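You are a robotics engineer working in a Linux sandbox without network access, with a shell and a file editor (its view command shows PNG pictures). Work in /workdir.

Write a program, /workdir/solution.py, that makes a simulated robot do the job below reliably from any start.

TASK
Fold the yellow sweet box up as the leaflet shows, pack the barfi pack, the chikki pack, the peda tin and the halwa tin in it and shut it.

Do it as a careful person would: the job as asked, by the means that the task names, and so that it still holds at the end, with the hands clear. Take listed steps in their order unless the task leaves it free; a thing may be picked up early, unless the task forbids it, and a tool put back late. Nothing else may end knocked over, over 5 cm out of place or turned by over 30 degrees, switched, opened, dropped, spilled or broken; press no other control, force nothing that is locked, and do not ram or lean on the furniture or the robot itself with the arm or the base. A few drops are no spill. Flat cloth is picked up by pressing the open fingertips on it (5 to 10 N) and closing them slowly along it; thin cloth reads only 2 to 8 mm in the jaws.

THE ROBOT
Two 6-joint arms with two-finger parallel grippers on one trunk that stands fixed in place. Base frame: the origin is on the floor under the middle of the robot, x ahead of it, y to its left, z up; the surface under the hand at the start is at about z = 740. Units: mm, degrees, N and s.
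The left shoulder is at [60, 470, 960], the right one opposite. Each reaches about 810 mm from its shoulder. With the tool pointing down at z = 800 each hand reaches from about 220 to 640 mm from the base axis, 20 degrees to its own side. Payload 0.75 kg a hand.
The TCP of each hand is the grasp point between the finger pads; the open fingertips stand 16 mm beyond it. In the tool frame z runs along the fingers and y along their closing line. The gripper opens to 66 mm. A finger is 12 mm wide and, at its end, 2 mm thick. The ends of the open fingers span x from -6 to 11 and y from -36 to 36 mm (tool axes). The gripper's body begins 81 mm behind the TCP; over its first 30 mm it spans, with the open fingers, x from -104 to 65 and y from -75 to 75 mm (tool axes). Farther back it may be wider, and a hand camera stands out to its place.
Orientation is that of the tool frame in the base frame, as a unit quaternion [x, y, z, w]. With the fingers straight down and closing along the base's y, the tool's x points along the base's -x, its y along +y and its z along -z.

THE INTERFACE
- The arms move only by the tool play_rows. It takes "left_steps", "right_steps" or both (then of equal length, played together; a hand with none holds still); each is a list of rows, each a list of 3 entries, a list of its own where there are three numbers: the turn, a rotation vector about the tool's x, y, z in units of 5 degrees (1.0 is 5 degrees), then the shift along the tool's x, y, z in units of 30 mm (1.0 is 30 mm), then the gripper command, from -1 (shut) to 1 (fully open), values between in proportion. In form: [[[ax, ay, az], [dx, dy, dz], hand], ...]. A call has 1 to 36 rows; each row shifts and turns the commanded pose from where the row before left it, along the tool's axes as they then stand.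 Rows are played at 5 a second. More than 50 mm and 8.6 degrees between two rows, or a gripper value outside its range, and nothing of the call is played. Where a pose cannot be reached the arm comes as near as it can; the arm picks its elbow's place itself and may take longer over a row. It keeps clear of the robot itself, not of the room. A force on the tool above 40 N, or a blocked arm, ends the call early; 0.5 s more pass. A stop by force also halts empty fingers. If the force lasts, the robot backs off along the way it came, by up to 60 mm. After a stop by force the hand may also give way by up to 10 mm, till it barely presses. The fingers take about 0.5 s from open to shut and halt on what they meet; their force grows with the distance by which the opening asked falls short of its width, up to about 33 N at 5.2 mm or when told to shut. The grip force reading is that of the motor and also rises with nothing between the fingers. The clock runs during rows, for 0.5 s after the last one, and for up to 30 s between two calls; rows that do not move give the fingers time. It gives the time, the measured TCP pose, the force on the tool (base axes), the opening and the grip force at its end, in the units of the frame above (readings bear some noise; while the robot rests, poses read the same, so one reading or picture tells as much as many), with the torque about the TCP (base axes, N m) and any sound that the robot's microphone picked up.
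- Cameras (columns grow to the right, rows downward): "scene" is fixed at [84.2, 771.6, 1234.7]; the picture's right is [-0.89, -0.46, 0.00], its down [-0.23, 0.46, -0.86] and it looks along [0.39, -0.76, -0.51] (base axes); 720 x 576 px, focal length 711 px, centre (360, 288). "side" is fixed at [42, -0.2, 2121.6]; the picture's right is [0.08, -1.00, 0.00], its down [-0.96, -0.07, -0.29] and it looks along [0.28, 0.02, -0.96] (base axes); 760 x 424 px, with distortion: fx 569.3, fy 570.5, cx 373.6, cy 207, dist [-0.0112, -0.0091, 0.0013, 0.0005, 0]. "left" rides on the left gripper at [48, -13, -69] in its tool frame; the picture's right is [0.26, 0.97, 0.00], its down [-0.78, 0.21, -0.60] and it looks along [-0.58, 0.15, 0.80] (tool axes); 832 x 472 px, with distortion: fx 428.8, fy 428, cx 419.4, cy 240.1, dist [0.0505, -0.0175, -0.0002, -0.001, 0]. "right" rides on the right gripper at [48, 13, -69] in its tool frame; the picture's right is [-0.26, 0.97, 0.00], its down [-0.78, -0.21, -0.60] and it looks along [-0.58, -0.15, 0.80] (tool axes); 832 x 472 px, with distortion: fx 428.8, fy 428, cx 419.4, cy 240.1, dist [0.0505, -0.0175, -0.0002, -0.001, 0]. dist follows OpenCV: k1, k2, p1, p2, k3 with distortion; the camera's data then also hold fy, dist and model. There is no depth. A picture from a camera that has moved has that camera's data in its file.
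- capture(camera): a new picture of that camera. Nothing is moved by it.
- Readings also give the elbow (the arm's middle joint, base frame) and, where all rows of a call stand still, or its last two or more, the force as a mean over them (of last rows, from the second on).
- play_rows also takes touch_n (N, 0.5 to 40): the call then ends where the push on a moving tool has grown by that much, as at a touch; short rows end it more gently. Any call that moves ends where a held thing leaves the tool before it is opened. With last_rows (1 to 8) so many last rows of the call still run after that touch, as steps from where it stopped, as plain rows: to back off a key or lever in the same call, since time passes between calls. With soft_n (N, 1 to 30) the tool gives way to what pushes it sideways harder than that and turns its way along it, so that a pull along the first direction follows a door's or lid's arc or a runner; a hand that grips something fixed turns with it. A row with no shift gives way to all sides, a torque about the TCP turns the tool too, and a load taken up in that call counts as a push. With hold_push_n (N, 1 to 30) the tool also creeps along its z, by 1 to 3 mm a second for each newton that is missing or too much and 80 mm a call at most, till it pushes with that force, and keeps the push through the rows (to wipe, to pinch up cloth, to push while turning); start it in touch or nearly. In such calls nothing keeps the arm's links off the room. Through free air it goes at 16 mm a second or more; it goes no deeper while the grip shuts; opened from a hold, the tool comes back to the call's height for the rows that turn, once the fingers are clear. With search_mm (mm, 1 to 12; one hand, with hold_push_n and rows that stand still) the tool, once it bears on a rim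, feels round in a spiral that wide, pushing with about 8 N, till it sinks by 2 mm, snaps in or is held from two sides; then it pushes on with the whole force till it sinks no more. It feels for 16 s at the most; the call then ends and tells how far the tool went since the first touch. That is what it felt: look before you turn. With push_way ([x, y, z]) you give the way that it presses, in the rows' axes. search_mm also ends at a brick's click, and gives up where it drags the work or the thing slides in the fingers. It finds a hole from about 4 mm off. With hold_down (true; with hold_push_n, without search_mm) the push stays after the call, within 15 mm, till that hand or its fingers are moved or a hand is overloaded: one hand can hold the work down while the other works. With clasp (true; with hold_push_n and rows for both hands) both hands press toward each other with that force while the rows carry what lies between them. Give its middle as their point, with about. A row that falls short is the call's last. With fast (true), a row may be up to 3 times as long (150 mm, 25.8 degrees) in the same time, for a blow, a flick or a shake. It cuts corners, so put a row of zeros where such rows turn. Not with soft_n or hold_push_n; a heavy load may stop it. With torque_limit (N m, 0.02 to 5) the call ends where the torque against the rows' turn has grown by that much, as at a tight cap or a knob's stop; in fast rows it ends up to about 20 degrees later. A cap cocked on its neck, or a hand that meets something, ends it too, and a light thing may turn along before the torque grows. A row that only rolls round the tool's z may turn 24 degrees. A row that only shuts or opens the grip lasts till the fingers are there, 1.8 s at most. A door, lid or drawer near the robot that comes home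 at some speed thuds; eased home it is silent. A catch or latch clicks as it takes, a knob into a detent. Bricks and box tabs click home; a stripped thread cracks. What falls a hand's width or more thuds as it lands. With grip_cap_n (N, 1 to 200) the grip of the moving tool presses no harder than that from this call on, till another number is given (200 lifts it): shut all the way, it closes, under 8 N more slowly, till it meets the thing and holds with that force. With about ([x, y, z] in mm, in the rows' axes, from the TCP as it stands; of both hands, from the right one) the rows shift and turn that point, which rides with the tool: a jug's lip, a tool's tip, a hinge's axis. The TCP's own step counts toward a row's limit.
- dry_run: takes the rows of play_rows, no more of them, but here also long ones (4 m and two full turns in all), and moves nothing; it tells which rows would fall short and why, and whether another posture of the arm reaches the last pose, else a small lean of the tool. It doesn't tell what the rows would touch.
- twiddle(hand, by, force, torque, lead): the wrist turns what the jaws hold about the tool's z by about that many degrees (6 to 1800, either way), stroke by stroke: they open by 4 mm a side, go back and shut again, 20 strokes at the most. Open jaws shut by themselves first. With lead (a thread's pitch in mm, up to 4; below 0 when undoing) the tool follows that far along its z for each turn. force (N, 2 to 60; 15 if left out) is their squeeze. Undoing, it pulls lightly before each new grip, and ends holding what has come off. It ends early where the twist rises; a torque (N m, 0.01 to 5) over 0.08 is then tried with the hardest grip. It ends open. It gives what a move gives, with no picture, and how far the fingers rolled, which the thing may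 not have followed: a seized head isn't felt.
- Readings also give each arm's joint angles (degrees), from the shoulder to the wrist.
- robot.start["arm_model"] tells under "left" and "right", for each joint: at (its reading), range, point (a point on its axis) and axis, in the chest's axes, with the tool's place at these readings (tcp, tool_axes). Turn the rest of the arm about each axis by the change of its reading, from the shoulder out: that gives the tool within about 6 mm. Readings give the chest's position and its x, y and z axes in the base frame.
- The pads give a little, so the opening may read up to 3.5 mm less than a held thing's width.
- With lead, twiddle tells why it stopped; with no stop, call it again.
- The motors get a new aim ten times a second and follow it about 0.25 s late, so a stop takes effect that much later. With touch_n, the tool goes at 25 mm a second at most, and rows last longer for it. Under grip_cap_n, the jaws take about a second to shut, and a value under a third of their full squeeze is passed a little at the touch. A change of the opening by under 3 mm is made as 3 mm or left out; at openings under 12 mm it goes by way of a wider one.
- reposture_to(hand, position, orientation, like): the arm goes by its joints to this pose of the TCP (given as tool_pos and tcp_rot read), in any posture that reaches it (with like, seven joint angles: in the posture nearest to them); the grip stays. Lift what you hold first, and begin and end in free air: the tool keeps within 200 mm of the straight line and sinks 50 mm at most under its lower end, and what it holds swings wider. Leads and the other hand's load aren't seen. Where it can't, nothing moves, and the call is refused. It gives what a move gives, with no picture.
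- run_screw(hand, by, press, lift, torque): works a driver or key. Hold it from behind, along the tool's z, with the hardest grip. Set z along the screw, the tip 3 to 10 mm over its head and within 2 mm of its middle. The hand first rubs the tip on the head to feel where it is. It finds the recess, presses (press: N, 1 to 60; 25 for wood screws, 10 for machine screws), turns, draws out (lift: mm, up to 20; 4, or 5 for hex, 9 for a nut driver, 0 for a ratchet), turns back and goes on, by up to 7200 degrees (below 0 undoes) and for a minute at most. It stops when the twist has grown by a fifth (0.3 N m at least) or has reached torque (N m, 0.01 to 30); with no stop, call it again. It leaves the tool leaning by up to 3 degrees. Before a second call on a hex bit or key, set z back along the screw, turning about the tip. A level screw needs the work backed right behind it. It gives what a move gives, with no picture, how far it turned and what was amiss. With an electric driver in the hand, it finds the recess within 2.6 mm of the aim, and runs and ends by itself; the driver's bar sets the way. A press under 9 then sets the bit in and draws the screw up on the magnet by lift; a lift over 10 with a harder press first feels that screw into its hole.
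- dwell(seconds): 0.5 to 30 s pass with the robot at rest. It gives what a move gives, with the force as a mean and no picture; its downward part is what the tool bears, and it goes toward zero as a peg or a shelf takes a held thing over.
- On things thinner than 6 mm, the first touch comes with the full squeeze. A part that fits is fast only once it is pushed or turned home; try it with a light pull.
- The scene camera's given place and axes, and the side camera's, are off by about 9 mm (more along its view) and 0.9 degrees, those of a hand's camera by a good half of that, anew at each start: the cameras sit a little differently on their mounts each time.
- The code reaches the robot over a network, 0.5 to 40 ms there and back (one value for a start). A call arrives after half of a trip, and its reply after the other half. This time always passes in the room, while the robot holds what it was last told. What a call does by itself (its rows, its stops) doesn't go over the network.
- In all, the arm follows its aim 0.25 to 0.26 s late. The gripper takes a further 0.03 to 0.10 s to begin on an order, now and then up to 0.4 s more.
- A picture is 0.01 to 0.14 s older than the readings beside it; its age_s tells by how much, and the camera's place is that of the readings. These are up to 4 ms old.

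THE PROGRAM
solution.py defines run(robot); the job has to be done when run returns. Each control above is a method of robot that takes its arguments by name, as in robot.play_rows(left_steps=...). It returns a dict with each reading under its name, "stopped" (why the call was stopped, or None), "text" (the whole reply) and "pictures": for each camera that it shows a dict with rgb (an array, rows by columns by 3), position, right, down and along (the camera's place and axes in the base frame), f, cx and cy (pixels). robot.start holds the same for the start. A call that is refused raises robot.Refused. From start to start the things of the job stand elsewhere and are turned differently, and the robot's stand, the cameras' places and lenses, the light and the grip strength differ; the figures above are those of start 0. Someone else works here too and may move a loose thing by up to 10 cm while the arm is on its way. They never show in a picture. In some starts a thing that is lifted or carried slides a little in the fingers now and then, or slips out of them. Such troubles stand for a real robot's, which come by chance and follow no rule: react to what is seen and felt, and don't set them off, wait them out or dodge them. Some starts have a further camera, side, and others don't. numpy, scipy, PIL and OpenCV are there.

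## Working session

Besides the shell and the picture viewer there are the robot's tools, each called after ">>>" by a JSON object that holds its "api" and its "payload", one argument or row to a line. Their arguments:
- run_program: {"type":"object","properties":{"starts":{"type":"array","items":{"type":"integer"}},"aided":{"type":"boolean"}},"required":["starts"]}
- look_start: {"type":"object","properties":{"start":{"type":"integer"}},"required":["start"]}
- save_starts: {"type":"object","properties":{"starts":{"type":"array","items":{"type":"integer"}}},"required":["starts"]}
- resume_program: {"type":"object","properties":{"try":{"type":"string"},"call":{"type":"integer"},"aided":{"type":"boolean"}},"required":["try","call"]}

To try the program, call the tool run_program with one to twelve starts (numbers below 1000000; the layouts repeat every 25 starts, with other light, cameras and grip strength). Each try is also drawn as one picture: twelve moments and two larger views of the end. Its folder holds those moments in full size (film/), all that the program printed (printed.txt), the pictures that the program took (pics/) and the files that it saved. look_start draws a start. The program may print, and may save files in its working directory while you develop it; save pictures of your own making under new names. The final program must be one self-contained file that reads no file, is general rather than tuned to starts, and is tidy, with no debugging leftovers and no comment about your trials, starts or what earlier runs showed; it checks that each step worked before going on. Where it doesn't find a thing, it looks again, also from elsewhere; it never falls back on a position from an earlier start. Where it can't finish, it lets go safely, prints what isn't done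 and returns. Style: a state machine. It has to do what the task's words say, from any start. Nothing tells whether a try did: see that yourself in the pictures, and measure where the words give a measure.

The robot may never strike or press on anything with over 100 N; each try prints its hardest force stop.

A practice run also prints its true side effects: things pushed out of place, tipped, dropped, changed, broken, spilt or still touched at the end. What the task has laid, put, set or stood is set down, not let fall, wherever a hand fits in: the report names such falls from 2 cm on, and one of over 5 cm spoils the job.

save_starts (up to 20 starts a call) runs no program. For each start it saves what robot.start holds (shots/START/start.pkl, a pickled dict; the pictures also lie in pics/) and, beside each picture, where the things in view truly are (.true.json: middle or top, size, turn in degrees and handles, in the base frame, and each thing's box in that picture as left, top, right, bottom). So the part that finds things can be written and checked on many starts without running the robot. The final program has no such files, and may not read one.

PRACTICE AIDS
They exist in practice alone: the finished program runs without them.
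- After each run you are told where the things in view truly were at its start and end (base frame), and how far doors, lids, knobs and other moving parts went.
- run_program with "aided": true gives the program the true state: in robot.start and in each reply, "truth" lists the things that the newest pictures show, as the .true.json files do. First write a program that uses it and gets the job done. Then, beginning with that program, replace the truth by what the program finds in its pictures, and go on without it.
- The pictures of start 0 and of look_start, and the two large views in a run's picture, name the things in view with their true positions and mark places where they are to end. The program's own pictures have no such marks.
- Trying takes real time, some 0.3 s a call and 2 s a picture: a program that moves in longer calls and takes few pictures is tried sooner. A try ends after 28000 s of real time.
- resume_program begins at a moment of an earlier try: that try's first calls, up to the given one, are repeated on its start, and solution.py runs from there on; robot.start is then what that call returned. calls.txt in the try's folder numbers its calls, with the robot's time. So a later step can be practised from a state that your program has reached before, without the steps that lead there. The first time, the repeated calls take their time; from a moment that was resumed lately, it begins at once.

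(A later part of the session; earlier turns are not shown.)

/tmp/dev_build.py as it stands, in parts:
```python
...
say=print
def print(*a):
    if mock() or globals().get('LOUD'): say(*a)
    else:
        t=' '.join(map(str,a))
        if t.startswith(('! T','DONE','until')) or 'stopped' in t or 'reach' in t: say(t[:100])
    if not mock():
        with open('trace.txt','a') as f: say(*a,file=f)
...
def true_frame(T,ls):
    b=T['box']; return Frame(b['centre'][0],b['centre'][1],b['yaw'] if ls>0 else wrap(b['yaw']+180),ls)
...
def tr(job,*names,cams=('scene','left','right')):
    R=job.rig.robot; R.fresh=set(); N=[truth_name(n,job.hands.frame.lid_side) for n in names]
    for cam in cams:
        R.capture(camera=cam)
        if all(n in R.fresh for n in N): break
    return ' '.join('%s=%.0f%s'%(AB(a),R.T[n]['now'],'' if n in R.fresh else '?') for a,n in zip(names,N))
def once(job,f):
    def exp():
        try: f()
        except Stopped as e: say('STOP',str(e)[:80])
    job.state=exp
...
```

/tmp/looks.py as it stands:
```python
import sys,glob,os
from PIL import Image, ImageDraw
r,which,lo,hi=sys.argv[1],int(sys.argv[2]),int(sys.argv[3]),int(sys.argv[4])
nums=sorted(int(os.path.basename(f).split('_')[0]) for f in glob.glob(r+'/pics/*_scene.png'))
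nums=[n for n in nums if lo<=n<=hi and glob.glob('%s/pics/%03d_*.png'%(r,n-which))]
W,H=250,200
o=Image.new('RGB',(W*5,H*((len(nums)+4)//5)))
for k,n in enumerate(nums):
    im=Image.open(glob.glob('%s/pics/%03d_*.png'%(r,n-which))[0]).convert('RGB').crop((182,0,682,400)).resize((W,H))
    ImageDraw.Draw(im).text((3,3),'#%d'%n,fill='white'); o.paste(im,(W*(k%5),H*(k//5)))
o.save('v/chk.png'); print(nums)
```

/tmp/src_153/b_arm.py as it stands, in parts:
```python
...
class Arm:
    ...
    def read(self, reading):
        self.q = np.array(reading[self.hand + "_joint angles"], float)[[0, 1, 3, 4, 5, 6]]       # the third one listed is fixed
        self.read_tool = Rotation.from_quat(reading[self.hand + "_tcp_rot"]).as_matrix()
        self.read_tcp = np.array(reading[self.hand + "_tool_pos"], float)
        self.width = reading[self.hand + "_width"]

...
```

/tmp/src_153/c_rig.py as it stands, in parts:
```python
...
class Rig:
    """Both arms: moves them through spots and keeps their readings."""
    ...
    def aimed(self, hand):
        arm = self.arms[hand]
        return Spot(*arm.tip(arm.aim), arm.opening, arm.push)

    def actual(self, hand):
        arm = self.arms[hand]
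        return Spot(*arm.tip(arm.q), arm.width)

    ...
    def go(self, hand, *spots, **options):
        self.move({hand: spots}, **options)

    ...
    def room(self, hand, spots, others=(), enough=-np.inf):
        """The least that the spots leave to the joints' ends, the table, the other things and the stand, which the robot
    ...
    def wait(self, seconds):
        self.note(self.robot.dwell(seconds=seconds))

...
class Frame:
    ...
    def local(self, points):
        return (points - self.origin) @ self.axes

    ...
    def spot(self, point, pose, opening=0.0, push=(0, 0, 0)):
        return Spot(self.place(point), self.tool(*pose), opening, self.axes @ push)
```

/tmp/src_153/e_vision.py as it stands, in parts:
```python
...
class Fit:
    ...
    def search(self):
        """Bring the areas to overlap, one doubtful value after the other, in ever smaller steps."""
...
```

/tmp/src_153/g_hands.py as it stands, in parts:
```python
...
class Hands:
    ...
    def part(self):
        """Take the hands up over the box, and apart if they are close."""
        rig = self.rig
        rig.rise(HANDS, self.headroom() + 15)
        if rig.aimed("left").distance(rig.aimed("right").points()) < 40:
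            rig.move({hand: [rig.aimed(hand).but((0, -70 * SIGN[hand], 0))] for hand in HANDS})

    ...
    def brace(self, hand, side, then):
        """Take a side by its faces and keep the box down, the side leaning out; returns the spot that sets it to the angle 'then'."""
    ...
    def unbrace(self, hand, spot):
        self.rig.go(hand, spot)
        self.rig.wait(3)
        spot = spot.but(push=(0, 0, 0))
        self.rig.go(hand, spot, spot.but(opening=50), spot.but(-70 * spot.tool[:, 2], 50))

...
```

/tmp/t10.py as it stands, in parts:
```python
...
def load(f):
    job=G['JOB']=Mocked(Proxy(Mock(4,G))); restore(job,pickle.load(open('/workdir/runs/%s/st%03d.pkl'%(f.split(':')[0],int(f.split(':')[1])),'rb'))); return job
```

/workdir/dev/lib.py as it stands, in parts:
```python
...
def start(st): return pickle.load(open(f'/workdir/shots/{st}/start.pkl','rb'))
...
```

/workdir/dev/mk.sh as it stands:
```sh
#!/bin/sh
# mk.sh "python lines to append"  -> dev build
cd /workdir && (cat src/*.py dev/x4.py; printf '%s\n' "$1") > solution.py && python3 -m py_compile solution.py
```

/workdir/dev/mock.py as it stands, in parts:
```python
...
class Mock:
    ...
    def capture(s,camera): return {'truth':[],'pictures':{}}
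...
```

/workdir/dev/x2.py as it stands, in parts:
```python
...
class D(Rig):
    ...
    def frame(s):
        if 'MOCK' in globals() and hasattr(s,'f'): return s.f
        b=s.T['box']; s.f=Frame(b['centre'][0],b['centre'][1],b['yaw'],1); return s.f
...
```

View /workdir/v/chk.png

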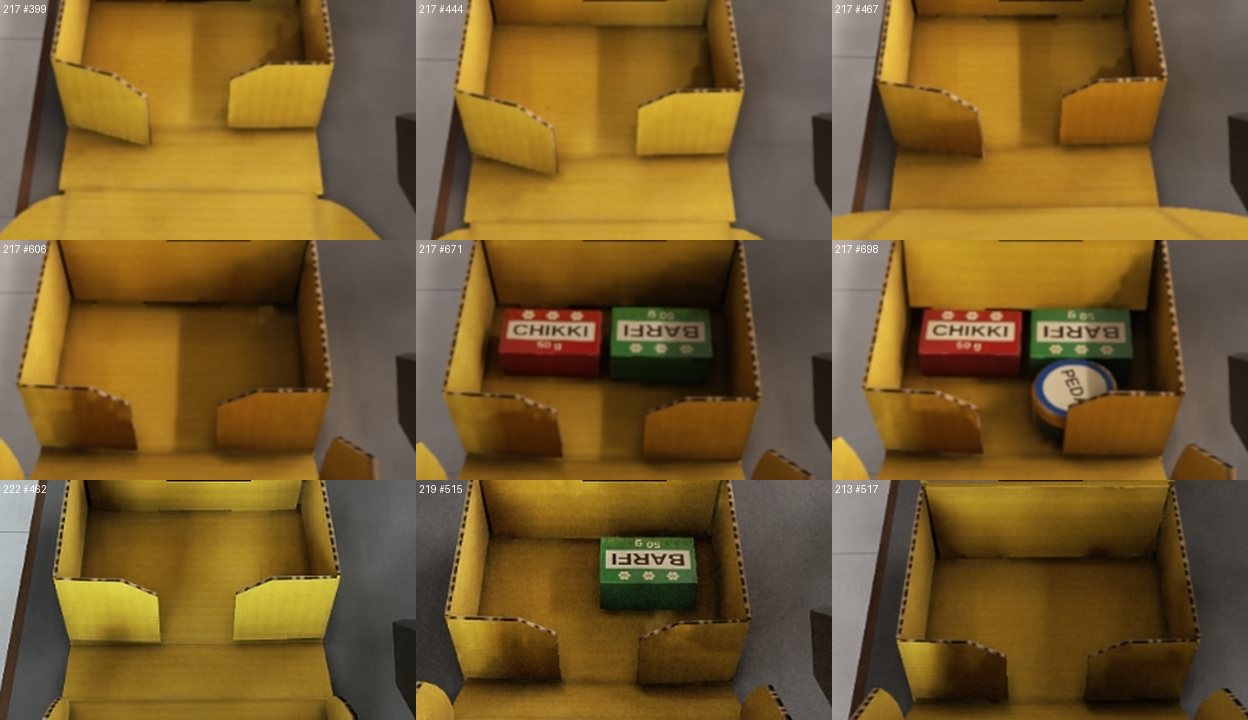

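```bash
cd /workdir; cp solution.py /tmp/solution_153.py; cat > /tmp/probe.py <<'E'
def run(robot):
    print([l for l in robot.start.get('text','').split('\n') if not l.startswith(('left_','right_','chest','truth','left j','right j'))])
    T={}
    for cam in ('scene','left','right'):
        for t in robot.capture(camera=cam).get('truth',[]): T[t['name'].replace('yellow sweet box','').strip()]=t
    print({k:(T[k].get('now'),T[k]['centre']) for k in T if k in ('inner wall','wall top','front wall','left side','right side','')})
E
cp /tmp/probe.py solution.py
```

```text
(no output)
```

>>> {"api": "resume_program", "payload": {
  "try": "154_start217",
  "call": 355,
  "aided": true
}}

```text
start 217: the program ran to its end; ended at 890 s after 3 calls; force stops 0; side effects: none; picture: runs/155_start217/film.png
truly, at the start (base frame, mm): yellow sweet box middle [434.0, 8.0, 741.0], turned -151.0 degrees; barfi pack middle [412.0, -322.0, 751.0], turned -109.0 degrees; yellow sweet box inside top [435.0, 7.0, 743.0], turned -151.0 degrees; chikki pack middle [653.0, -400.0, 750.0], turned -80.0 degrees; peda tin middle [543.0, 407.0, 751.0], turned -70.0 degrees; halwa tin middle [585.0, 283.0, 751.0], turned -109.0 degrees; yellow sweet box right back ear middle [388.0, -129.0, 741.0], turned to 0.0 degrees (shut 90.0, open 0.0); yellow sweet box right lid wing middle [444.0, -207.0, 741.0], turned to 0.0 degrees (shut 90.0, open 0.0); yellow sweet box right side middle [340.0, -44.0, 741.0], turned to -0.0 degrees (shut 90.0, open 0.0); yellow sweet box lid middle [526.0, -157.0, 741.0], turned to 0.0 degrees (shut 90.0, open 0.0); yellow sweet box back wall middle [481.0, -77.0, 741.0], turned to -0.0 degrees (shut 90.0, open 0.0); yellow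 sweet box inner wall middle [358.0, 143.0, 741.0], turned to 0.0 degrees (shut 90.0, open 0.0); yellow sweet box lid flap middle [569.0, -233.0, 741.0], turned to 0.0 degrees (shut 90.0, open 0.0); yellow sweet box wall top middle [372.0, 118.0, 741.0], turned to -0.0 degrees (shut 90.0, open 0.0); yellow sweet box front wall middle [386.0, 93.0, 741.0], turned to -0.0 degrees (shut 90.0, open 0.0); yellow sweet box right front ear middle [293.0, 41.0, 741.0], turned to -0.0 degrees (shut 90.0, open 0.0)
truly, at the end (base frame, mm): yellow sweet box middle [411.0, 17.0, 741.0], turned 178.0 degrees; barfi pack middle [456.0, -351.0, 751.0], turned -109.0 degrees; yellow sweet box inside top [411.0, 16.0, 743.0], turned 178.0 degrees; chikki pack middle [653.0, -400.0, 750.0], turned -80.0 degrees; peda tin middle [543.0, 407.0, 751.0], turned -70.0 degrees; halwa tin middle [585.0, 283.0, 751.0], turned -109.0 degrees; yellow sweet box wall top middle [413.0, 86.0, 792.0], turned to 92.4 degrees (shut 90.0, open 0.0); yellow sweet box front wall middle [413.0, 89.0, 767.0], turned to 89.4 degrees (shut 90.0, open 0.0); yellow sweet box inner wall middle [413.0, 82.0, 767.0], turned to 86.8 degrees (shut 90.0, open 0.0); yellow sweet box right front ear middle [361.0, 87.0, 767.0], turned to 89.6 degrees (shut 90.0, open 0.0); yellow sweet box left front ear middle [466.0, 84.0, 767.0], turned to 89.6 degrees (shut 90.0, open 0.0); yellow sweet box lid flap middle [403.0, -259.0, 742.0], turned to 0.3 degrees (shut 90.0, open 0.0); yellow sweet box right side middle [330.0, 20.0, 767.0], turned to 89.7 degrees (shut 90.0, open 0.0); yellow sweet box left side middle [493.0, 15.0, 767.0], turned to 89.7 degrees (shut 90.0, open 0.0); yellow sweet box lid middle [406.0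, -172.0, 742.0], turned to -0.0 degrees (shut 90.0, open 0.0); yellow sweet box left lid wing middle [502.0, -178.0, 742.0], turned to 0.4 degrees (shut 90.0, open 0.0)
truly, parts that move: yellow sweet box right back ear turns from 90 (shut) to 0 (open) degrees: 0 at the start, -72 to 170.8 on the way, 70.3 at the end; yellow sweet box right lid wing turns from 90 (shut) to 0 (open) degrees: 0 at the start, 0 to 0.4 on the way, 0.3 at the end; yellow sweet box right side turns from 90 (shut) to 0 (open) degrees: -0 at the start, -0 to 158.9 on the way, 89.7 at the end; yellow sweet box lid turns from 90 (shut) to 0 (open) degrees: 0 at the start, -0.3 to 0.1 on the way, -0 at the end; yellow sweet box back wall turns from 90 (shut) to 0 (open) degrees: -0 at the start, -0.8 to 0.3 on the way, 0 at the end; yellow sweet box inner wall turns from 90 (shut) to 0 (open) degrees: 0 at the start, 0 to 133 on the way, 86.8 at the end; yellow sweet box lid flap turns from 90 (shut) to 0 (open) degrees: 0 at the start, 0 to 0.3 on the way, 0.3 at the end; yellow sweet box wall top turns from 90 (shut) to 0 (open) degrees: -0 at the start, -0 to 93.4 on the way, 92.4 at the end
['time_s: 889.5']
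{'': (None, [411.0, 17.0, 741.0]), 'wall top': (92.4, [413.0, 86.0, 792.0]), 'front wall': (89.4, [413.0, 89.0, 767.0]), 'inner wall': (86.8, [413.0, 82.0, 767.0]), 'right side': (89.7, [330.0, 20.0, 767.0]), 'left side': (89.7, [493.0, 15.0, 767.0])}
```

```bash
cd /workdir; head -3 solution.py; ls -la /tmp/solution_153.py; cat src/*.py | cmp - /tmp/solution_153.py && echo same; sed -n '375,428p' runs/154_start217/calls.txt | awk '{printf "%s:%s:%s ", $1,$2,substr($4,1,3)}'
```

```text
def run(robot):
    print([l for l in robot.start.get('text','').split('\n') if not l.startswith(('left_','right_','chest','truth','left j','right j'))])
    T={}
-rw-r--r-- 1 agent agent 103443 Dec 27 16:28 /tmp/solution_153.py
same
375:927.3:pla 376:929.9:pla 377:933.4:pla 378:935.6:pla 379:940.8:pla 380:940.8:cap 381:940.9:cap 382:940.9:cap 383:946.7:pla 384:948.3:pla 385:950.0:pla 386:954.4:pla 387:955.7:pla 388:958.1:pla 389:961.0:pla 390:963.6:pla 391:964.7:pla 392:966.9:pla 393:971.2:pla 394:972.0:rep 395:974.5:pla 396:975.7:pla 397:977.8:pla 398:983.2:pla 399:983.9:rep 400:987.9:pla 401:987.9:cap 402:988.0:cap 403:988.0:cap 404:993.9:pla 405:995.5:pla 406:997.2:pla 407:1001.6:pla 408:1002.9:pla 409:1005.2:pla 410:1007.7:pla 411:1014.4:pla 412:1015.5:pla 413:1016.9:pla 414:1024.6:pla 415:1025.5:pla 416:1026.3:rep 417:1028.8:pla 418:1030.0:pla 419:1032.1:pla 420:1037.5:pla 421:1038.2:rep 422:1042.2:pla 423:1042.2:cap 424:1042.3:cap 425:1042.4:cap 426:1048.4:pla 427:1050.7:pla 428:1052.5:pla 
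```

>>> {"api": "resume_program", "payload": {
  "try": "154_start217",
  "call": 560,
  "aided": true
}}

```text
start 217: the program ran to its end; ended at 1406 s after 3 calls; force stops 2, the hardest at 40 N; side effects: none; picture: runs/156_start217/film.png
truly, at the start (base frame, mm): yellow sweet box middle [434.0, 8.0, 741.0], turned -151.0 degrees; barfi pack middle [412.0, -322.0, 751.0], turned -109.0 degrees; yellow sweet box inside top [435.0, 7.0, 743.0], turned -151.0 degrees; chikki pack middle [653.0, -400.0, 750.0], turned -80.0 degrees; peda tin middle [543.0, 407.0, 751.0], turned -70.0 degrees; halwa tin middle [585.0, 283.0, 751.0], turned -109.0 degrees; yellow sweet box right back ear middle [388.0, -129.0, 741.0], turned to 0.0 degrees (shut 90.0, open 0.0); yellow sweet box right lid wing middle [444.0, -207.0, 741.0], turned to 0.0 degrees (shut 90.0, open 0.0); yellow sweet box right side middle [340.0, -44.0, 741.0], turned to -0.0 degrees (shut 90.0, open 0.0); yellow sweet box lid middle [526.0, -157.0, 741.0], turned to 0.0 degrees (shut 90.0, open 0.0); yellow sweet box back wall middle [481.0, -77.0, 741.0], turned to -0.0 degrees (shut 90.0, open 0.0); yellow sweet box inner wall middle [358.0, 143.0, 741.0], turned to 0.0 degrees (shut 90.0, open 0.0); yellow sweet box lid flap middle [569.0, -233.0, 741.0], turned to 0.0 degrees (shut 90.0, open 0.0); yellow sweet box wall top middle [372.0, 118.0, 741.0], turned to -0.0 degrees (shut 90.0, open 0.0); yellow sweet box front wall middle [386.0, 93.0, 741.0], turned to -0.0 degrees (shut 90.0, open 0.0); yellow sweet box right front ear middle [293.0, 41.0, 741.0], turned to -0.0 degrees (shut 90.0, open 0.0)
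truly, at the end (base frame, mm): yellow sweet box middle [372.0, -11.0, 741.0], turned 178.0 degrees; barfi pack middle [456.0, -351.0, 751.0], turned -109.0 degrees; yellow sweet box inside top [372.0, -12.0, 743.0], turned 178.0 degrees; chikki pack middle [653.0, -400.0, 750.0], turned -80.0 degrees; peda tin middle [543.0, 407.0, 751.0], turned -70.0 degrees; halwa tin middle [585.0, 283.0, 751.0], turned -109.0 degrees; yellow sweet box lid flap middle [363.0, -231.0, 866.0], turned to 50.1 degrees (shut 90.0, open 0.0); yellow sweet box wall top middle [375.0, 58.0, 794.0], turned to 70.0 degrees (shut 90.0, open 0.0); yellow sweet box lid middle [365.0, -181.0, 802.0], turned to 21.4 degrees (shut 90.0, open 0.0); yellow sweet box left lid wing middle [441.0, -174.0, 818.0], turned to 95.8 degrees (shut 90.0, open 0.0); yellow sweet box right lid wing middle [289.0, -167.0, 818.0], turned to 91.4 degrees (shut 90.0, open 0.0); yellow sweet box front wall middle [375.0, 61.0, 767.0], turned to 89.8 degrees (shut 90.0, open 0.0); yellow sweet box inner wall middle [375.0, 54.0, 770.0], turned to 108.7 degrees (shut 90.0, open 0.0); yellow sweet box right front ear middle [322.0, 60.0, 768.0], turned to 89.9 degrees (shut 90.0, open 0.0); yellow sweet box left front ear middle [427.0, 55.0, 767.0], turned to 89.6 degrees (shut 90.0, open 0.0); yellow sweet box right side middle [290.0, -7.0, 767.0], turned to 88.3 degrees (shut 90.0, open 0.0)
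truly, parts that move: yellow sweet box right back ear turns from 90 (shut) to 0 (open) degrees: 0 at the start, 0 to 86.2 on the way, 86.2 at the end; yellow sweet box right lid wing turns from 90 (shut) to 0 (open) degrees: 0 at the start, 0 to 160.8 on the way, 91.4 at the end; yellow sweet box right side turns from 90 (shut) to 0 (open) degrees: -0 at the start, -0 to 89.7 on the way, 88.3 at the end; yellow sweet box lid turns from 90 (shut) to 0 (open) degrees: 0 at the start, -0.2 to 90.8 on the way, 21.4 at the end; yellow sweet box back wall turns from 90 (shut) to 0 (open) degrees: -0 at the start, -0 to 54.2 on the way, 19.3 at the end; yellow sweet box inner wall turns from 90 (shut) to 0 (open) degrees: 0 at the start, 0 to 108.7 on the way, 108.7 at the end; yellow sweet box lid flap turns from 90 (shut) to 0 (open) degrees: 0 at the start, -12.2 to 105.4 on the way, 50.1 at the end; yellow sweet box wall top turns from 90 (shut) to 0 (open) degrees: -0 at the start, -0 to 92.4 on the way, 70 at the end
['time_s: 1405.4', 'stops so far: 2, the hardest at 40 N']
{'': (None, [372.0, -11.0, 741.0]), 'wall top': (70.0, [375.0, 58.0, 794.0]), 'front wall': (89.8, [375.0, 61.0, 767.0]), 'inner wall': (108.7, [375.0, 54.0, 770.0]), 'right side': (88.3, [290.0, -7.0, 767.0]), 'left side': (89.6, [454.0, -14.0, 767.0])}
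```

```bash
cd /workdir; for f in runs/1{38,39,43,51}_start*/trace.txt; do echo -n "$(dirname $f | cut -d/ -f2): "; awk '/==/{st=$3} /look/ && st!="fold_sides" && st!="fold_ears" && st!="view_sweets"{ if (match($0,/to=90\([0-9]+\)/)) printf "%s@%s:%s ", $1, st, substr($0,RSTART+6,RLENGTH-7)}' $f; echo; done; sh dev/mk.sh "STRICT=0"
```

```text
138_start109: 309@fold_wings:91 
138_start110: 324@fold_wings:91 
138_start111: 
138_start112: 339@fold_wings:87 472@fold_wings:85 
138_start113: 328@fold_wings:89 466@raise_lid:86 
138_start114: 329@fold_wings:87 485@raise_lid:85 
139_start112: 356@fold_wings:91 528@raise_lid:87 
139_start113: 332@fold_wings:90 
139_start115: 335@roll_front:90 518@raise_lid:86 
139_start116: 358@fold_wings:90 
139_start117: 321@fold_wings:90 
139_start118: 292@roll_front:91 
143_start119: 343@fold_back:90 572@pack:87 
143_start120: 
143_start121: 353@fold_back:91 481@raise_lid:87 
143_start122: 261@fold_back:87 361@raise_lid:84 
143_start123: 
143_start124: 517@fold_back:91 
151_start122: 264@fold_back:89 396@raise_lid:86 
151_start126: 339@fold_back:90 
151_start127: 276@fold_back:89 375@raise_lid:87 
151_start138: 
151_start142: 388@fold_back:90 
151_start144: 304@fold_back:89 403@raise_lid:85 
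```

>>> {"api": "run_program", "payload": {
  "starts": [217],
  "aided": true
}}

```text
start 217: the program ran to its end; ended at 1686 s after 660 calls; force stops 0; side effects: none; picture: runs/157_start217/film.png
truly, at the start (base frame, mm): yellow sweet box middle [434.0, 8.0, 741.0], turned -151.0 degrees; barfi pack middle [412.0, -322.0, 751.0], turned -109.0 degrees; yellow sweet box inside top [435.0, 7.0, 743.0], turned -151.0 degrees; chikki pack middle [653.0, -400.0, 750.0], turned -80.0 degrees; peda tin middle [543.0, 407.0, 751.0], turned -70.0 degrees; halwa tin middle [585.0, 283.0, 751.0], turned -109.0 degrees; yellow sweet box right back ear middle [388.0, -129.0, 741.0], turned to 0.0 degrees (shut 90.0, open 0.0); yellow sweet box right lid wing middle [444.0, -207.0, 741.0], turned to 0.0 degrees (shut 90.0, open 0.0); yellow sweet box right side middle [340.0, -44.0, 741.0], turned to -0.0 degrees (shut 90.0, open 0.0); yellow sweet box lid middle [526.0, -157.0, 741.0], turned to 0.0 degrees (shut 90.0, open 0.0); yellow sweet box back wall middle [481.0, -77.0, 741.0], turned to -0.0 degrees (shut 90.0, open 0.0); yellow sweet box inner wall middle [358.0, 143.0, 741.0], turned to 0.0 degrees (shut 90.0, open 0.0); yellow sweet box lid flap middle [569.0, -233.0, 741.0], turned to 0.0 degrees (shut 90.0, open 0.0); yellow sweet box wall top middle [372.0, 118.0, 741.0], turned to -0.0 degrees (shut 90.0, open 0.0); yellow sweet box front wall middle [386.0, 93.0, 741.0], turned to -0.0 degrees (shut 90.0, open 0.0); yellow sweet box right front ear middle [293.0, 41.0, 741.0], turned to -0.0 degrees (shut 90.0, open 0.0)
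truly, at the end (base frame, mm): yellow sweet box middle [378.0, -8.0, 741.0], turned 179.0 degrees; barfi pack middle [411.0, 8.0, 754.0], turned 178.0 degrees; yellow sweet box inside top [378.0, -10.0, 743.0], turned 179.0 degrees; chikki pack middle [342.0, 5.0, 753.0], turned -1.0 degrees; peda tin middle [409.0, -47.0, 754.0], turned -72.0 degrees; halwa tin middle [348.0, -49.0, 754.0], turned -109.0 degrees; yellow sweet box back wall middle [376.0, -80.0, 767.0], turned to 88.9 degrees (shut 90.0, open 0.0); yellow sweet box left back ear middle [430.0, -78.0, 767.0], turned to 89.5 degrees (shut 90.0, open 0.0); yellow sweet box wall top middle [380.0, 60.0, 793.0], turned to 77.9 degrees (shut 90.0, open 0.0); yellow sweet box front wall middle [380.0, 64.0, 767.0], turned to 89.6 degrees (shut 90.0, open 0.0); yellow sweet box inner wall middle [380.0, 57.0, 769.0], turned to 101.2 degrees (shut 90.0, open 0.0); yellow sweet box right front ear middle [327.0, 62.0, 767.0], turned to 89.6 degrees (shut 90.0, open 0.0); yellow sweet box lid flap middle [379.0, 53.0, 771.0], turned to 88.6 degrees (shut 90.0, open 0.0); yellow sweet box left front ear middle [432.0, 59.0, 767.0], turned to 89.6 degrees (shut 90.0, open 0.0); yellow sweet box lid middle [378.0, -14.0, 792.0], turned to 91.4 degrees (shut 90.0, open 0.0); yellow sweet box left lid wing middle [453.0, -13.0, 773.0], turned to 96.5 degrees (shut 90.0, open 0.0)
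truly, parts that move: yellow sweet box right back ear turns from 90 (shut) to 0 (open) degrees: 0 at the start, -70.8 to 172 on the way, 89.5 at the end; yellow sweet box right lid wing turns from 90 (shut) to 0 (open) degrees: 0 at the start, 0 to 160.3 on the way, 95.2 at the end; yellow sweet box right side turns from 90 (shut) to 0 (open) degrees: -0 at the start, -0 to 158.5 on the way, 88.7 at the end; yellow sweet box lid turns from 90 (shut) to 0 (open) degrees: 0 at the start, -0.3 to 91.4 on the way, 91.4 at the end; yellow sweet box back wall turns from 90 (shut) to 0 (open) degrees: -0 at the start, -0.3 to 90.5 on the way, 88.9 at the end; yellow sweet box inner wall turns from 90 (shut) to 0 (open) degrees: 0 at the start, -0.1 to 132 on the way, 101.2 at the end; yellow sweet box lid flap turns from 90 (shut) to 0 (open) degrees: 0 at the start, -0.1 to 110.4 on the way, 88.6 at the end; yellow sweet box wall top turns from 90 (shut) to 0 (open) degrees: -0 at the start, -0 to 90.2 on the way, 77.9 at the end
348 seat >> stopped in row 1 (left hand): the held thing left the tool; the commanded pose is now th
DONE 660 t=1686 {'bring the box to its place of work': 6, 'prise up the far side': 2, 'fold the far
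```

```bash
cd /workdir; grep -v '!call' runs/157_start217/trace.txt | awk '$1>=325' | grep -v peer | cut -c1-150 | head -70
```

```text
331 look 0.85 [403 22 -1] e-1.9,-1.5,0.2 ffe=132(88) fbe=116(89) ns=87(87) nbe=83(79)
348 seat >> stopped in row 1 (left hand): the held thing left the tool; the commanded pose is now the measured one
350 wait >> heard: click, click
363 look 0.99 [408 21 -1] e-1.9,-2.5,0.2 fr=89(89) to=90(89) in=90(90) ffe=83(90) fbe=90(88) nfe=84(90) nbe=77(79)
363 == fold_back t=906
373 look 0.99 [398 60 -0] e-2.7,-3.0,-0.4 ffe=90(90) nfe=90(90)
387 look 0.98 [398 60 -0] e-1.9,-3.7,-0.3 fl=24(26) fs=89(89)
403 look 0.99 [397 59 -1] e-1.7,-3.7,0.2 to=90(79) in=90(100) ba=4(3) li=3(3) fl=61(59) fbe=78(89) nbe=84(88)
403 == fold_wings t=1010
417 look 0.94 [397 60 -1] e-1.7,-3.2,0.3 fbe=91(89) nw=28(29)
431 look 0.93 [396 60 -1] e-1.9,-3.5,-0.4 fbe=88(89) fw=9(9)
445 look 0.96 [395 61 -2] e-2.6,-2.9,0.1 fbe=92(89) fw=31(34)
478 look 0.99 [397 61 -3] e-2.3,-2.7,-0.4 fw=89(90) nw=96(95)
498 look 0.99 [397 62 -3] e-2.1,-3.1,-0.4 fw=96(96)
498 == raise_lid t=1257
508 look 0.96 [372 -15 -0] e-2.2,-2.6,-0.5 ba=7(6) fbe=123(88) nbe=89(88)
522 look 0.98 [371 -14 -1] e-3.0,-2.2,0.3 ba=29(28) fbe=99(89)
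522 == pack t=1326
530 above barfi 2.5:[-0.3 -0.3] -0
543 look 0.98 [372 -14 -1] e-2.2,-2.9,0.3 fbe=89(89)
557 above chikk 3.5:[1.9 0.9] 0
571 look 0.99 [371 -14 -1] e-2.7,-2.9,0.3 fbe=93(89)
585 above peda  0.2:[-0.6  0.9] -13
599 look 0.98 [373 -14 -1] e-1.8,-2.1,-0.1 fs=86(88) fbe=87(89)
614 above halwa 1.3:[0.5 2.8] -11
628 look 0.99 [373 -14 -1] e-1.8,-2.0,-0.1
631 == shut t=1604
659 look 0.97 [376 -10 -1] e-2.1,-2.5,-0.4 ba=90(89) li=90(91) fl=69(89) fs=92(89) fbe=71(90) ns=92(89) nbe=86(90)
DONE 660 t=1686 {'bring the box to its place of work': 6, 'prise up the far side': 2, 'fold the far side': 2, 'prise up the far wing': 2, 'fold the fa
```

```bash
cd /workdir; cat > /tmp/trace_top.txt <<'E'
STRICT=0
def prepare(job):
    inner=Rig.play
    def play(s,steps,*a,**k):
        try: inner(s,steps,*a,**k)
        finally:
            h=job.hands; R=s.robot; t=tr(job,'top','inner'); b=R.T['box']; f=true_frame(R.T,h.frame.lid_side)
            say(R.n,[x.name for x in traceback.extract_stack()[-6:-1] if x.name not in ('go','move')][-1],''.join(x[0] for x in steps),t,'tip',f.local(s.actual(h.front).tip).round(),'box',b['centre'][:2],b['tilt'])
    Rig.play=play
E
sh dev/mk.sh "RESUME='157_start217:387'
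UNTIL='fold_wings'
$(cat /tmp/trace_top.txt)"; ls runs/157_start217/st38*
```

```text
runs/157_start217/st387.pkl
```

>>> {"api": "resume_program", "payload": {
  "try": "157_start217",
  "call": 387,
  "aided": true
}}

```text
start 217: the program ran to its end; ended at 1010 s after 28 calls; force stops 0; side effects: none; picture: runs/158_start217/film.png
truly, at the start (base frame, mm): yellow sweet box middle [434.0, 8.0, 741.0], turned -151.0 degrees; barfi pack middle [412.0, -322.0, 751.0], turned -109.0 degrees; yellow sweet box inside top [435.0, 7.0, 743.0], turned -151.0 degrees; chikki pack middle [653.0, -400.0, 750.0], turned -80.0 degrees; peda tin middle [543.0, 407.0, 751.0], turned -70.0 degrees; halwa tin middle [585.0, 283.0, 751.0], turned -109.0 degrees; yellow sweet box right back ear middle [388.0, -129.0, 741.0], turned to 0.0 degrees (shut 90.0, open 0.0); yellow sweet box right lid wing middle [444.0, -207.0, 741.0], turned to 0.0 degrees (shut 90.0, open 0.0); yellow sweet box right side middle [340.0, -44.0, 741.0], turned to -0.0 degrees (shut 90.0, open 0.0); yellow sweet box lid middle [526.0, -157.0, 741.0], turned to 0.0 degrees (shut 90.0, open 0.0); yellow sweet box back wall middle [481.0, -77.0, 741.0], turned to -0.0 degrees (shut 90.0, open 0.0); yellow sweet box inner wall middle [358.0, 143.0, 741.0], turned to 0.0 degrees (shut 90.0, open 0.0); yellow sweet box lid flap middle [569.0, -233.0, 741.0], turned to 0.0 degrees (shut 90.0, open 0.0); yellow sweet box wall top middle [372.0, 118.0, 741.0], turned to -0.0 degrees (shut 90.0, open 0.0); yellow sweet box front wall middle [386.0, 93.0, 741.0], turned to -0.0 degrees (shut 90.0, open 0.0); yellow sweet box right front ear middle [293.0, 41.0, 741.0], turned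 to -0.0 degrees (shut 90.0, open 0.0)
truly, at the end (base frame, mm): yellow sweet box middle [400.0, 62.0, 741.0], turned 179.0 degrees; barfi pack middle [457.0, -349.0, 751.0], turned -109.0 degrees; yellow sweet box inside top [400.0, 60.0, 743.0], turned 179.0 degrees; chikki pack middle [653.0, -400.0, 750.0], turned -80.0 degrees; peda tin middle [543.0, 407.0, 751.0], turned -70.0 degrees; halwa tin middle [585.0, 283.0, 751.0], turned -109.0 degrees; yellow sweet box wall top middle [401.0, 130.0, 793.0], turned to 79.1 degrees (shut 90.0, open 0.0); yellow sweet box lid flap middle [396.0, -201.0, 780.0], turned to 59.7 degrees (shut 90.0, open 0.0); yellow sweet box front wall middle [401.0, 133.0, 767.0], turned to 89.6 degrees (shut 90.0, open 0.0); yellow sweet box inner wall middle [401.0, 126.0, 769.0], turned to 100.0 degrees (shut 90.0, open 0.0); yellow sweet box right front ear middle [348.0, 131.0, 768.0], turned to 89.9 degrees (shut 90.0, open 0.0); yellow sweet box left front ear middle [453.0, 129.0, 767.0], turned to 89.6 degrees (shut 90.0, open 0.0); yellow sweet box lid middle [397.0, -127.0, 753.0], turned to 3.5 degrees (shut 90.0, open 0.0); yellow sweet box right side middle [318.0, 63.0, 767.0], turned to 88.6 degrees (shut 90.0, open 0.0); yellow sweet box left side middle [482.0, 60.0, 767.0], turned to 89.3 degrees (shut 90.0, open 0.0); yellow sweet box left lid wing middle [493.0, -132.0, 753.0], turned to 0.4 degrees (shut 90.0, open 0.0)
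truly, parts that move: yellow sweet box right back ear turns from 90 (shut) to 0 (open) degrees: 0 at the start, -70.8 to 172 on the way, 78.7 at the end; yellow sweet box right lid wing turns from 90 (shut) to 0 (open) degrees: 0 at the start, 0 to 0.3 on the way, 0.3 at the end; yellow sweet box right side turns from 90 (shut) to 0 (open) degrees: -0 at the start, -0 to 158.5 on the way, 88.6 at the end; yellow sweet box lid turns from 90 (shut) to 0 (open) degrees: 0 at the start, -0.3 to 12.1 on the way, 3.5 at the end; yellow sweet box back wall turns from 90 (shut) to 0 (open) degrees: -0 at the start, -0.3 to 80 on the way, 3.4 at the end; yellow sweet box inner wall turns from 90 (shut) to 0 (open) degrees: 0 at the start, -0.1 to 132 on the way, 100 at the end; yellow sweet box lid flap turns from 90 (shut) to 0 (open) degrees: 0 at the start, -0.7 to 103.2 on the way, 59.7 at the end; yellow sweet box wall top turns from 90 (shut) to 0 (open) degrees: -0 at the start, -0 to 90.2 on the way, 79.1 at the end
389 travel l to=87 in=92 tip [30.  4. 88.] box [400.0, 64.0] 0
391 approach l to=87 in=92 tip [28.  4. 15.] box [400.0, 64.0] 0
393 hold l to=87 in=92 tip [29.  3.  4.] box [400.0, 63.0] 0
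395 travel r to=87 in=92 tip [28.  3.  4.] box [401.0, 63.0] 0
397 approach r to=87 in=92 tip [28.  3.  4.] box [401.0, 63.0] 0
399 swing_lid r to=87 in=92 tip [28.  3.  4.] box [401.0, 63.0] 0
401 swing_lid r to=87 in=92 tip [29.  2.  4.] box [400.0, 63.0] 0
403 swing_lid r to=79 in=100 tip [28.  3.  4.] box [399.0, 62.0] 0
405 swing_lid r to=79 in=100 tip [28.  3.  3.] box [400.0, 62.0] 0
408 swing_lid r to=79 in=100 tip [28.  3.  3.] box [400.0, 62.0] 0
410 rise lr to=79 in=100 tip [27.  4. 97.] box [400.0, 62.0] 0
412 travel lr to=79 in=100 tip [  -3. -132.  207.] box [400.0, 62.0] 0
until 415
```

```bash
cd /workdir; cat > /tmp/ears.py <<'E'
import glob,pickle,re,sys
for r in sorted(glob.glob('runs/13[89]_start*')+glob.glob('runs/1[45][137]_start*')):
    try: tr=open(r+'/trace.txt').read()
    except: continue
    m=re.search(r'(\d+) == fold_back',tr); p=re.search(r'(\d+) == pack',tr)
    if not m or 'find_blank' not in tr and 'calibrate' not in tr: continue
    out=[]
    for mm in (m,p):
        if not mm: continue
        f=[x for x in sorted(glob.glob(r+'/look*.pkl')) if int(x[-7:-4])<=int(mm[1])][-1]; d=pickle.load(open(f,'rb')); T=d['T']
        out.append(' '.join('%3.0f%s'%(T[n]['now'],' ' if n in d['fresh'] else '?') for n in ('left back ear','right back ear','wall top')))
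    print(r[5:],*out,sep=' | ')
E
python3 /tmp/ears.py; python3 /tmp/looks.py runs/154_start221 1 490 900
```

```text
143_start119 |  89   87   92  |  89   87   87 
143_start120 |  88   87   92  |  88   88   88 
143_start121 |  89   89   92  |  89   89   87 
143_start122 |  89   85   89  |  89   85   84 
143_start123 |  88   88   93  |  89   88   88 
143_start124 |  88   85   92  |  89   87   88 
151_start122 |  88   87   90  |  89   87   86 
151_start126 |  89   86   92  |  89   87   87 
151_start127 |  87   89   91  |  87   89   86 
151_start138 |  89   86   92  |  89   86   88 
151_start142 |  88   89   92  |  89   89   88 
151_start144 |  89   85   91  |  89   85   85 
157_start217 |  88   79   89  |  89   88   77 
[495, 518, 539, 565, 593, 625]
```

View /workdir/v/chk.png

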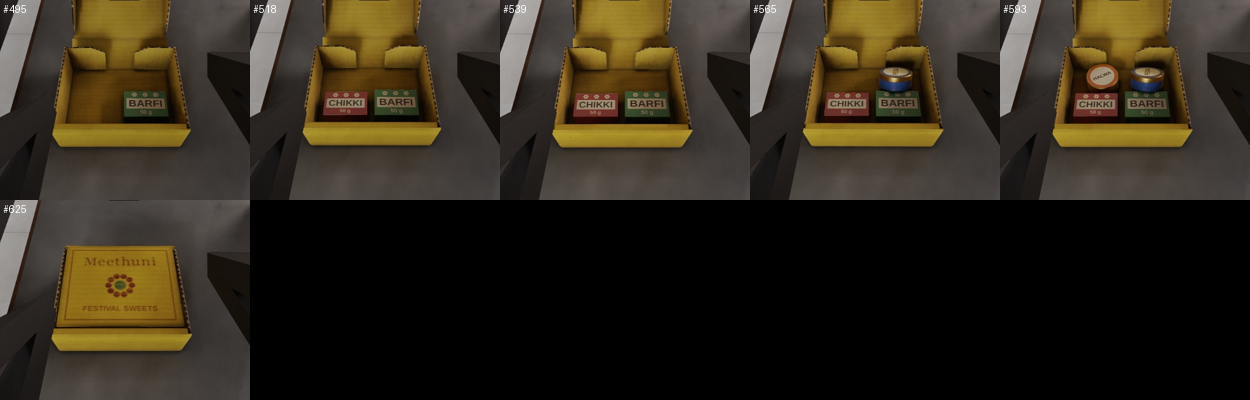

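```bash
cd /workdir; grep -v '!call' runs/157_start217/trace.txt | awk '$1>=225 && $1<=335' | cut -c1-150; ls runs/157_start217/st{2,3}*.pkl | sed 's/.*st//;s/.pkl//' | tr '\n' ' '; awk '$1>=318 && $1<=331' runs/157_start217/log.txt | cut -c1-110; for r in 143_start122 151_start144 143_start124 151_start126; do echo $r; grep -v '!call' runs/$r/trace.txt | awk '/== fold_ears/{p=1} /== fold_back/{p=0} p' | grep -o '^[0-9]* look\|== [a-z_]*\|[nf]be=[0-9]*([0-9]*)' | tr '\n' ' '; echo; done
```

```text
231 look 0.93 [391 29 8] e-2.1,-2.1,-0.2 to=12(3) fs=83(84) ffe=-6(-6) fbe=-7(-7) ns=93(93) nfe=-41(-39) nbe=-39(-39)
241 look 0.94 [394 28 3] e-1.8,-2.2,0.3
257 look 0.96 [391 27 5] e-2.4,-1.7,-0.2 fs=94(95) ffe=-43(-41) fbe=-41(-41)
257 == fold_ears t=637
273 look 0.95 [392 26 6] e-2.2,-2.0,0.4 fs=89(88) ffe=86(89)
288 look 0.97 [395 24 4] e-2.0,-1.4,0.4 in=3(15) ns=88(87) nfe=96(90)
303 look 0.96 [398 25 4] e-1.9,-1.5,0.2 ffe=94(88) ns=92(92) nfe=98(88) nbe=81(88)
319 look 0.89 [398 26 2] e-1.8,-1.5,0.1 fs=85(87) ffe=129(88) fbe=118(89) nbe=78(88)
319 == roll_front t=807
331 look 0.85 [403 22 -1] e-1.9,-1.5,0.2 ffe=132(88) fbe=116(89) ns=87(87) nbe=83(79)
208 231 241 257 273 288 303 319 331 363 373 387 318 capt fold_ears.look.take {'camera': 'right'}
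319 capt fold_ears.look.take {'camera': 'scene'}
320 play brace.approach.travel l F[ 6 -2 -3] w66 g0 r F[-2 -5  3] w56 g0
321 play brace.approach.travel l F[ 5 -2 -2] w66 g0 r F[-2 -4  4] w56 g0
322 play roll_front.brace.approach l F[ 4 -1 -3] w66 g0 r F[-3 -4  4] w56 g0
323 play roll_front.brace l F[ 4 -1 -2] w66 g0 r F[5 6 8] w2 g32
324 play roll_front.unbrace l F[ 3 -1 -3] w66 g0 r F[-5 -6 12] w2 g31
325 dwel roll_front.unbrace.wait l F[ 2 -1 -2] w66 g0 r F[-4 -5 14] w2 g31
326 play roll_front.unbrace l F[ 3  0 -2] w66 g0 r F[ 5  6 -5] w50 g0
327 play look.part.rise l F[ 2 -1 -2] w66 g0 r F[ 0  2 -6] w50 g0
328 play roll_front.look.travel l F[-4  0  2] w66 g0 r F[ 7  0 -3] w66 g0
329 capt roll_front.look.take {'camera': 'left'}
330 capt roll_front.look.take {'camera': 'right'}
331 capt roll_front.look.take {'camera': 'scene'}
143_start122
== fold_ears 173 look 188 look 203 look nbe=109(85) 219 look fbe=81(89) nbe=114(85) == roll_front 251 look fbe=71(89) nbe=88(85) 
151_start144
== fold_ears 216 look 231 look 246 look nbe=77(86) 262 look fbe=84(89) nbe=81(85) == roll_front 294 look 
143_start124
== fold_ears 233 look 249 look 264 look nbe=92(89) 280 look fbe=82(87) nbe=109(89) == roll_front 324 look nbe=90(89) 385 look 446 look 507 look 
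151_start126
== fold_ears 235 look 245 look 260 look 275 look nbe=68(87) 291 look fbe=76(89) nbe=72(87) == roll_front 329 look nbe=88(86) 
```

```bash
cd /workdir; cat > /tmp/trace_ear.txt <<'E'
STRICT=0
def prepare(job):
    inner=Rig.play
    def play(s,steps,*a,**k):
        try: inner(s,steps,*a,**k)
        finally:
            h=job.hands; R=s.robot; t=tr(job,'near back ear','near side'); f=true_frame(R.T,h.frame.lid_side)
            say(R.n,[x.name for x in traceback.extract_stack()[-6:-1] if x.name not in ('go','move')][-1],''.join(x[0] for x in steps),t,'tip',f.local(s.actual(h.back).tip).round())
    Rig.play=play
    def one():
        h=job.hands; h.unbrace(h.back,h.brace(h.back,-1,85)); h.part(); job.rig.wait(20); h.rig.go(h.back,h.rig.aimed(h.back))
    once(job,one)
E
sh dev/mk.sh "RESUME='157_start217:319'
$(cat /tmp/trace_ear.txt)"
```

```text
(no output)
```

>>> {"api": "resume_program", "payload": {
  "try": "157_start217",
  "call": 319,
  "aided": true
}}

```text
start 217: the program ran to its end; ended at 851 s after 17 calls; force stops 0; side effects: none; picture: runs/159_start217/film.png
truly, at the start (base frame, mm): yellow sweet box middle [434.0, 8.0, 741.0], turned -151.0 degrees; barfi pack middle [412.0, -322.0, 751.0], turned -109.0 degrees; yellow sweet box inside top [435.0, 7.0, 743.0], turned -151.0 degrees; chikki pack middle [653.0, -400.0, 750.0], turned -80.0 degrees; peda tin middle [543.0, 407.0, 751.0], turned -70.0 degrees; halwa tin middle [585.0, 283.0, 751.0], turned -109.0 degrees; yellow sweet box right back ear middle [388.0, -129.0, 741.0], turned to 0.0 degrees (shut 90.0, open 0.0); yellow sweet box right lid wing middle [444.0, -207.0, 741.0], turned to 0.0 degrees (shut 90.0, open 0.0); yellow sweet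 box right side middle [340.0, -44.0, 741.0], turned to -0.0 degrees (shut 90.0, open 0.0); yellow sweet box lid middle [526.0, -157.0, 741.0], turned to 0.0 degrees (shut 90.0, open 0.0); yellow sweet box back wall middle [481.0, -77.0, 741.0], turned to -0.0 degrees (shut 90.0, open 0.0); yellow sweet box inner wall middle [358.0, 143.0, 741.0], turned to 0.0 degrees (shut 90.0, open 0.0); yellow sweet box lid flap middle [569.0, -233.0, 741.0], turned to 0.0 degrees (shut 90.0, open 0.0); yellow sweet box wall top middle [372.0, 118.0, 741.0], turned to -0.0 degrees (shut 90.0, open 0.0); yellow sweet box front wall middle [386.0, 93.0, 741.0], turned to -0.0 degrees (shut 90.0, open 0.0); yellow sweet box right front ear middle [293.0, 41.0, 741.0], turned to -0.0 degrees (shut 90.0, open 0.0)
truly, at the end (base frame, mm): yellow sweet box middle [403.0, 26.0, 741.0], turned -179.0 degrees; barfi pack middle [457.0, -349.0, 751.0], turned -109.0 degrees; yellow sweet box inside top [403.0, 24.0, 743.0], turned -179.0 degrees; chikki pack middle [653.0, -400.0, 750.0], turned -80.0 degrees; peda tin middle [543.0, 407.0, 751.0], turned -70.0 degrees; halwa tin middle [585.0, 283.0, 751.0], turned -109.0 degrees; yellow sweet box right back ear middle [350.0, -46.0, 768.0], turned to 82.7 degrees (shut 90.0, open 0.0); yellow sweet box right side middle [321.0, 25.0, 767.0], turned to 88.9 degrees (shut 90.0, open 0.0); yellow sweet box back wall middle [404.0, -71.0, 742.0], turned to 0.1 degrees (shut 90.0, open 0.0); yellow sweet box right lid wing middle [309.0, -167.0, 742.0], turned to 0.3 degrees (shut 90.0, open 0.0); yellow sweet box left back ear middle [458.0, -42.0, 768.0], turned to 88.5 degrees (shut 90.0, open 0.0); yellow sweet box lid middle [405.0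, -163.0, 742.0], turned to -0.1 degrees (shut 90.0, open 0.0); yellow sweet box right front ear middle [349.0, 95.0, 768.0], turned to 87.5 degrees (shut 90.0, open 0.0); yellow sweet box left side middle [485.0, 27.0, 767.0], turned to 87.2 degrees (shut 90.0, open 0.0); yellow sweet box inner wall middle [401.0, 179.0, 750.0], turned to 15.0 degrees (shut 90.0, open 0.0); yellow sweet box left front ear middle [455.0, 96.0, 768.0], turned to 88.1 degrees (shut 90.0, open 0.0)
truly, parts that move: yellow sweet box right back ear turns from 90 (shut) to 0 (open) degrees: 0 at the start, -70.8 to 172 on the way, 82.7 at the end; yellow sweet box right lid wing turns from 90 (shut) to 0 (open) degrees: 0 at the start, 0 to 0.3 on the way, 0.3 at the end; yellow sweet box right side turns from 90 (shut) to 0 (open) degrees: -0 at the start, -0 to 158.5 on the way, 88.9 at the end; yellow sweet box lid turns from 90 (shut) to 0 (open) degrees: 0 at the start, -0.3 to 0.2 on the way, -0.1 at the end; yellow sweet box back wall turns from 90 (shut) to 0 (open) degrees: -0 at the start, -0.2 to 0.5 on the way, 0.1 at the end; yellow sweet box inner wall turns from 90 (shut) to 0 (open) degrees: 0 at the start, -0.1 to 41.7 on the way, 15 at the end; yellow sweet box lid flap turns from 90 (shut) to 0 (open) degrees: 0 at the start, 0 to 0.3 on the way, 0.3 at the end; yellow sweet box wall top turns from 90 (shut) to 0 (open) degrees: -0 at the start, -0 to 12.9 on the way, 2.5 at the end
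322 travel r nbe=88 ns=92 tip [-98.  52.  80.]
324 approach r nbe=88 ns=92 tip [-97.  53.  66.]
326 brace r nbe=85 ns=81 tip [-88.  25.  31.]
328 unbrace r nbe=85 ns=87 tip [-85.  24.  32.]
331 unbrace r nbe=83 ns=89 tip [-92.  76.  74.]
333 rise r nbe=83 ns=89 tip [-91.  77.  99.]
336 one r nbe=83 ns=89 tip [-90.  76. 104.]
DONE 336 t=851 {'bring the box to its place of work': 4, 'prise up the far side': 2, 'fold the far s
```

```bash
cd /workdir; cat /tmp/t10.py | head -20; cat > /tmp/r1.py <<'E'
exec(open('/tmp/t10.py').read())
for key in ('157_start217:319','143_start124:280'):
    job=load(key); h=job.hands; rig=job.rig
    for hand in (h.back,):
        end=h.end(hand)
        for side in (-1,1):
            print(key,hand,side,[(lean,[round(rig.room(hand,[h.frame.spot((side*x,end*y0+end*z*np.tan(np.radians(lean)),z),(side*9,end*lean,f),56) for x,z in ((93,85),(88,26))],[])) for f in (180+90*end,180-90*end)]) for lean,y0 in ((0,0),(10,0),(20,-5),(28,-10),(34,-15),(40,-20),(46,-25))])
E
python3 /tmp/r1.py
```

```text
import sys,os; sys.path.insert(0,'/workdir/dev'); from mock import *
os.chdir('/tmp'); G={}; exec(open('/workdir/solution.py').read().split("\nRESUME=")[0],G); G['MOCK']=True
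globals().update({k:v for k,v in G.items() if k not in('__name__','mock')})
def load(f):
    job=G['JOB']=Mocked(Proxy(Mock(4,G))); restore(job,pickle.load(open('/workdir/runs/%s/st%03d.pkl'%(f.split(':')[0],int(f.split(':')[1])),'rb'))); return job
157_start217:319 right -1 [(0, [25, 38]), (10, [31, 40]), (20, [28, 28]), (28, [12, 12]), (34, [5, 5]), (40, [6, 6]), (46, [11, 14])]
157_start217:319 right 1 [(0, [-5, -5]), (10, [-5, -5]), (20, [-7, -7]), (28, [-9, -9]), (34, [-4, -4]), (40, [2, 2]), (46, [5, 5])]
143_start124:280 left -1 [(0, [16, 24]), (10, [21, 25]), (20, [26, 25]), (28, [10, 10]), (34, [1, 1]), (40, [2, 2]), (46, [11, 11])]
143_start124:280 left 1 [(0, [-6, -6]), (10, [-6, -6]), (20, [-8, -8]), (28, [-10, -10]), (34, [1, 1]), (40, [6, 6]), (46, [8, 8])]
```

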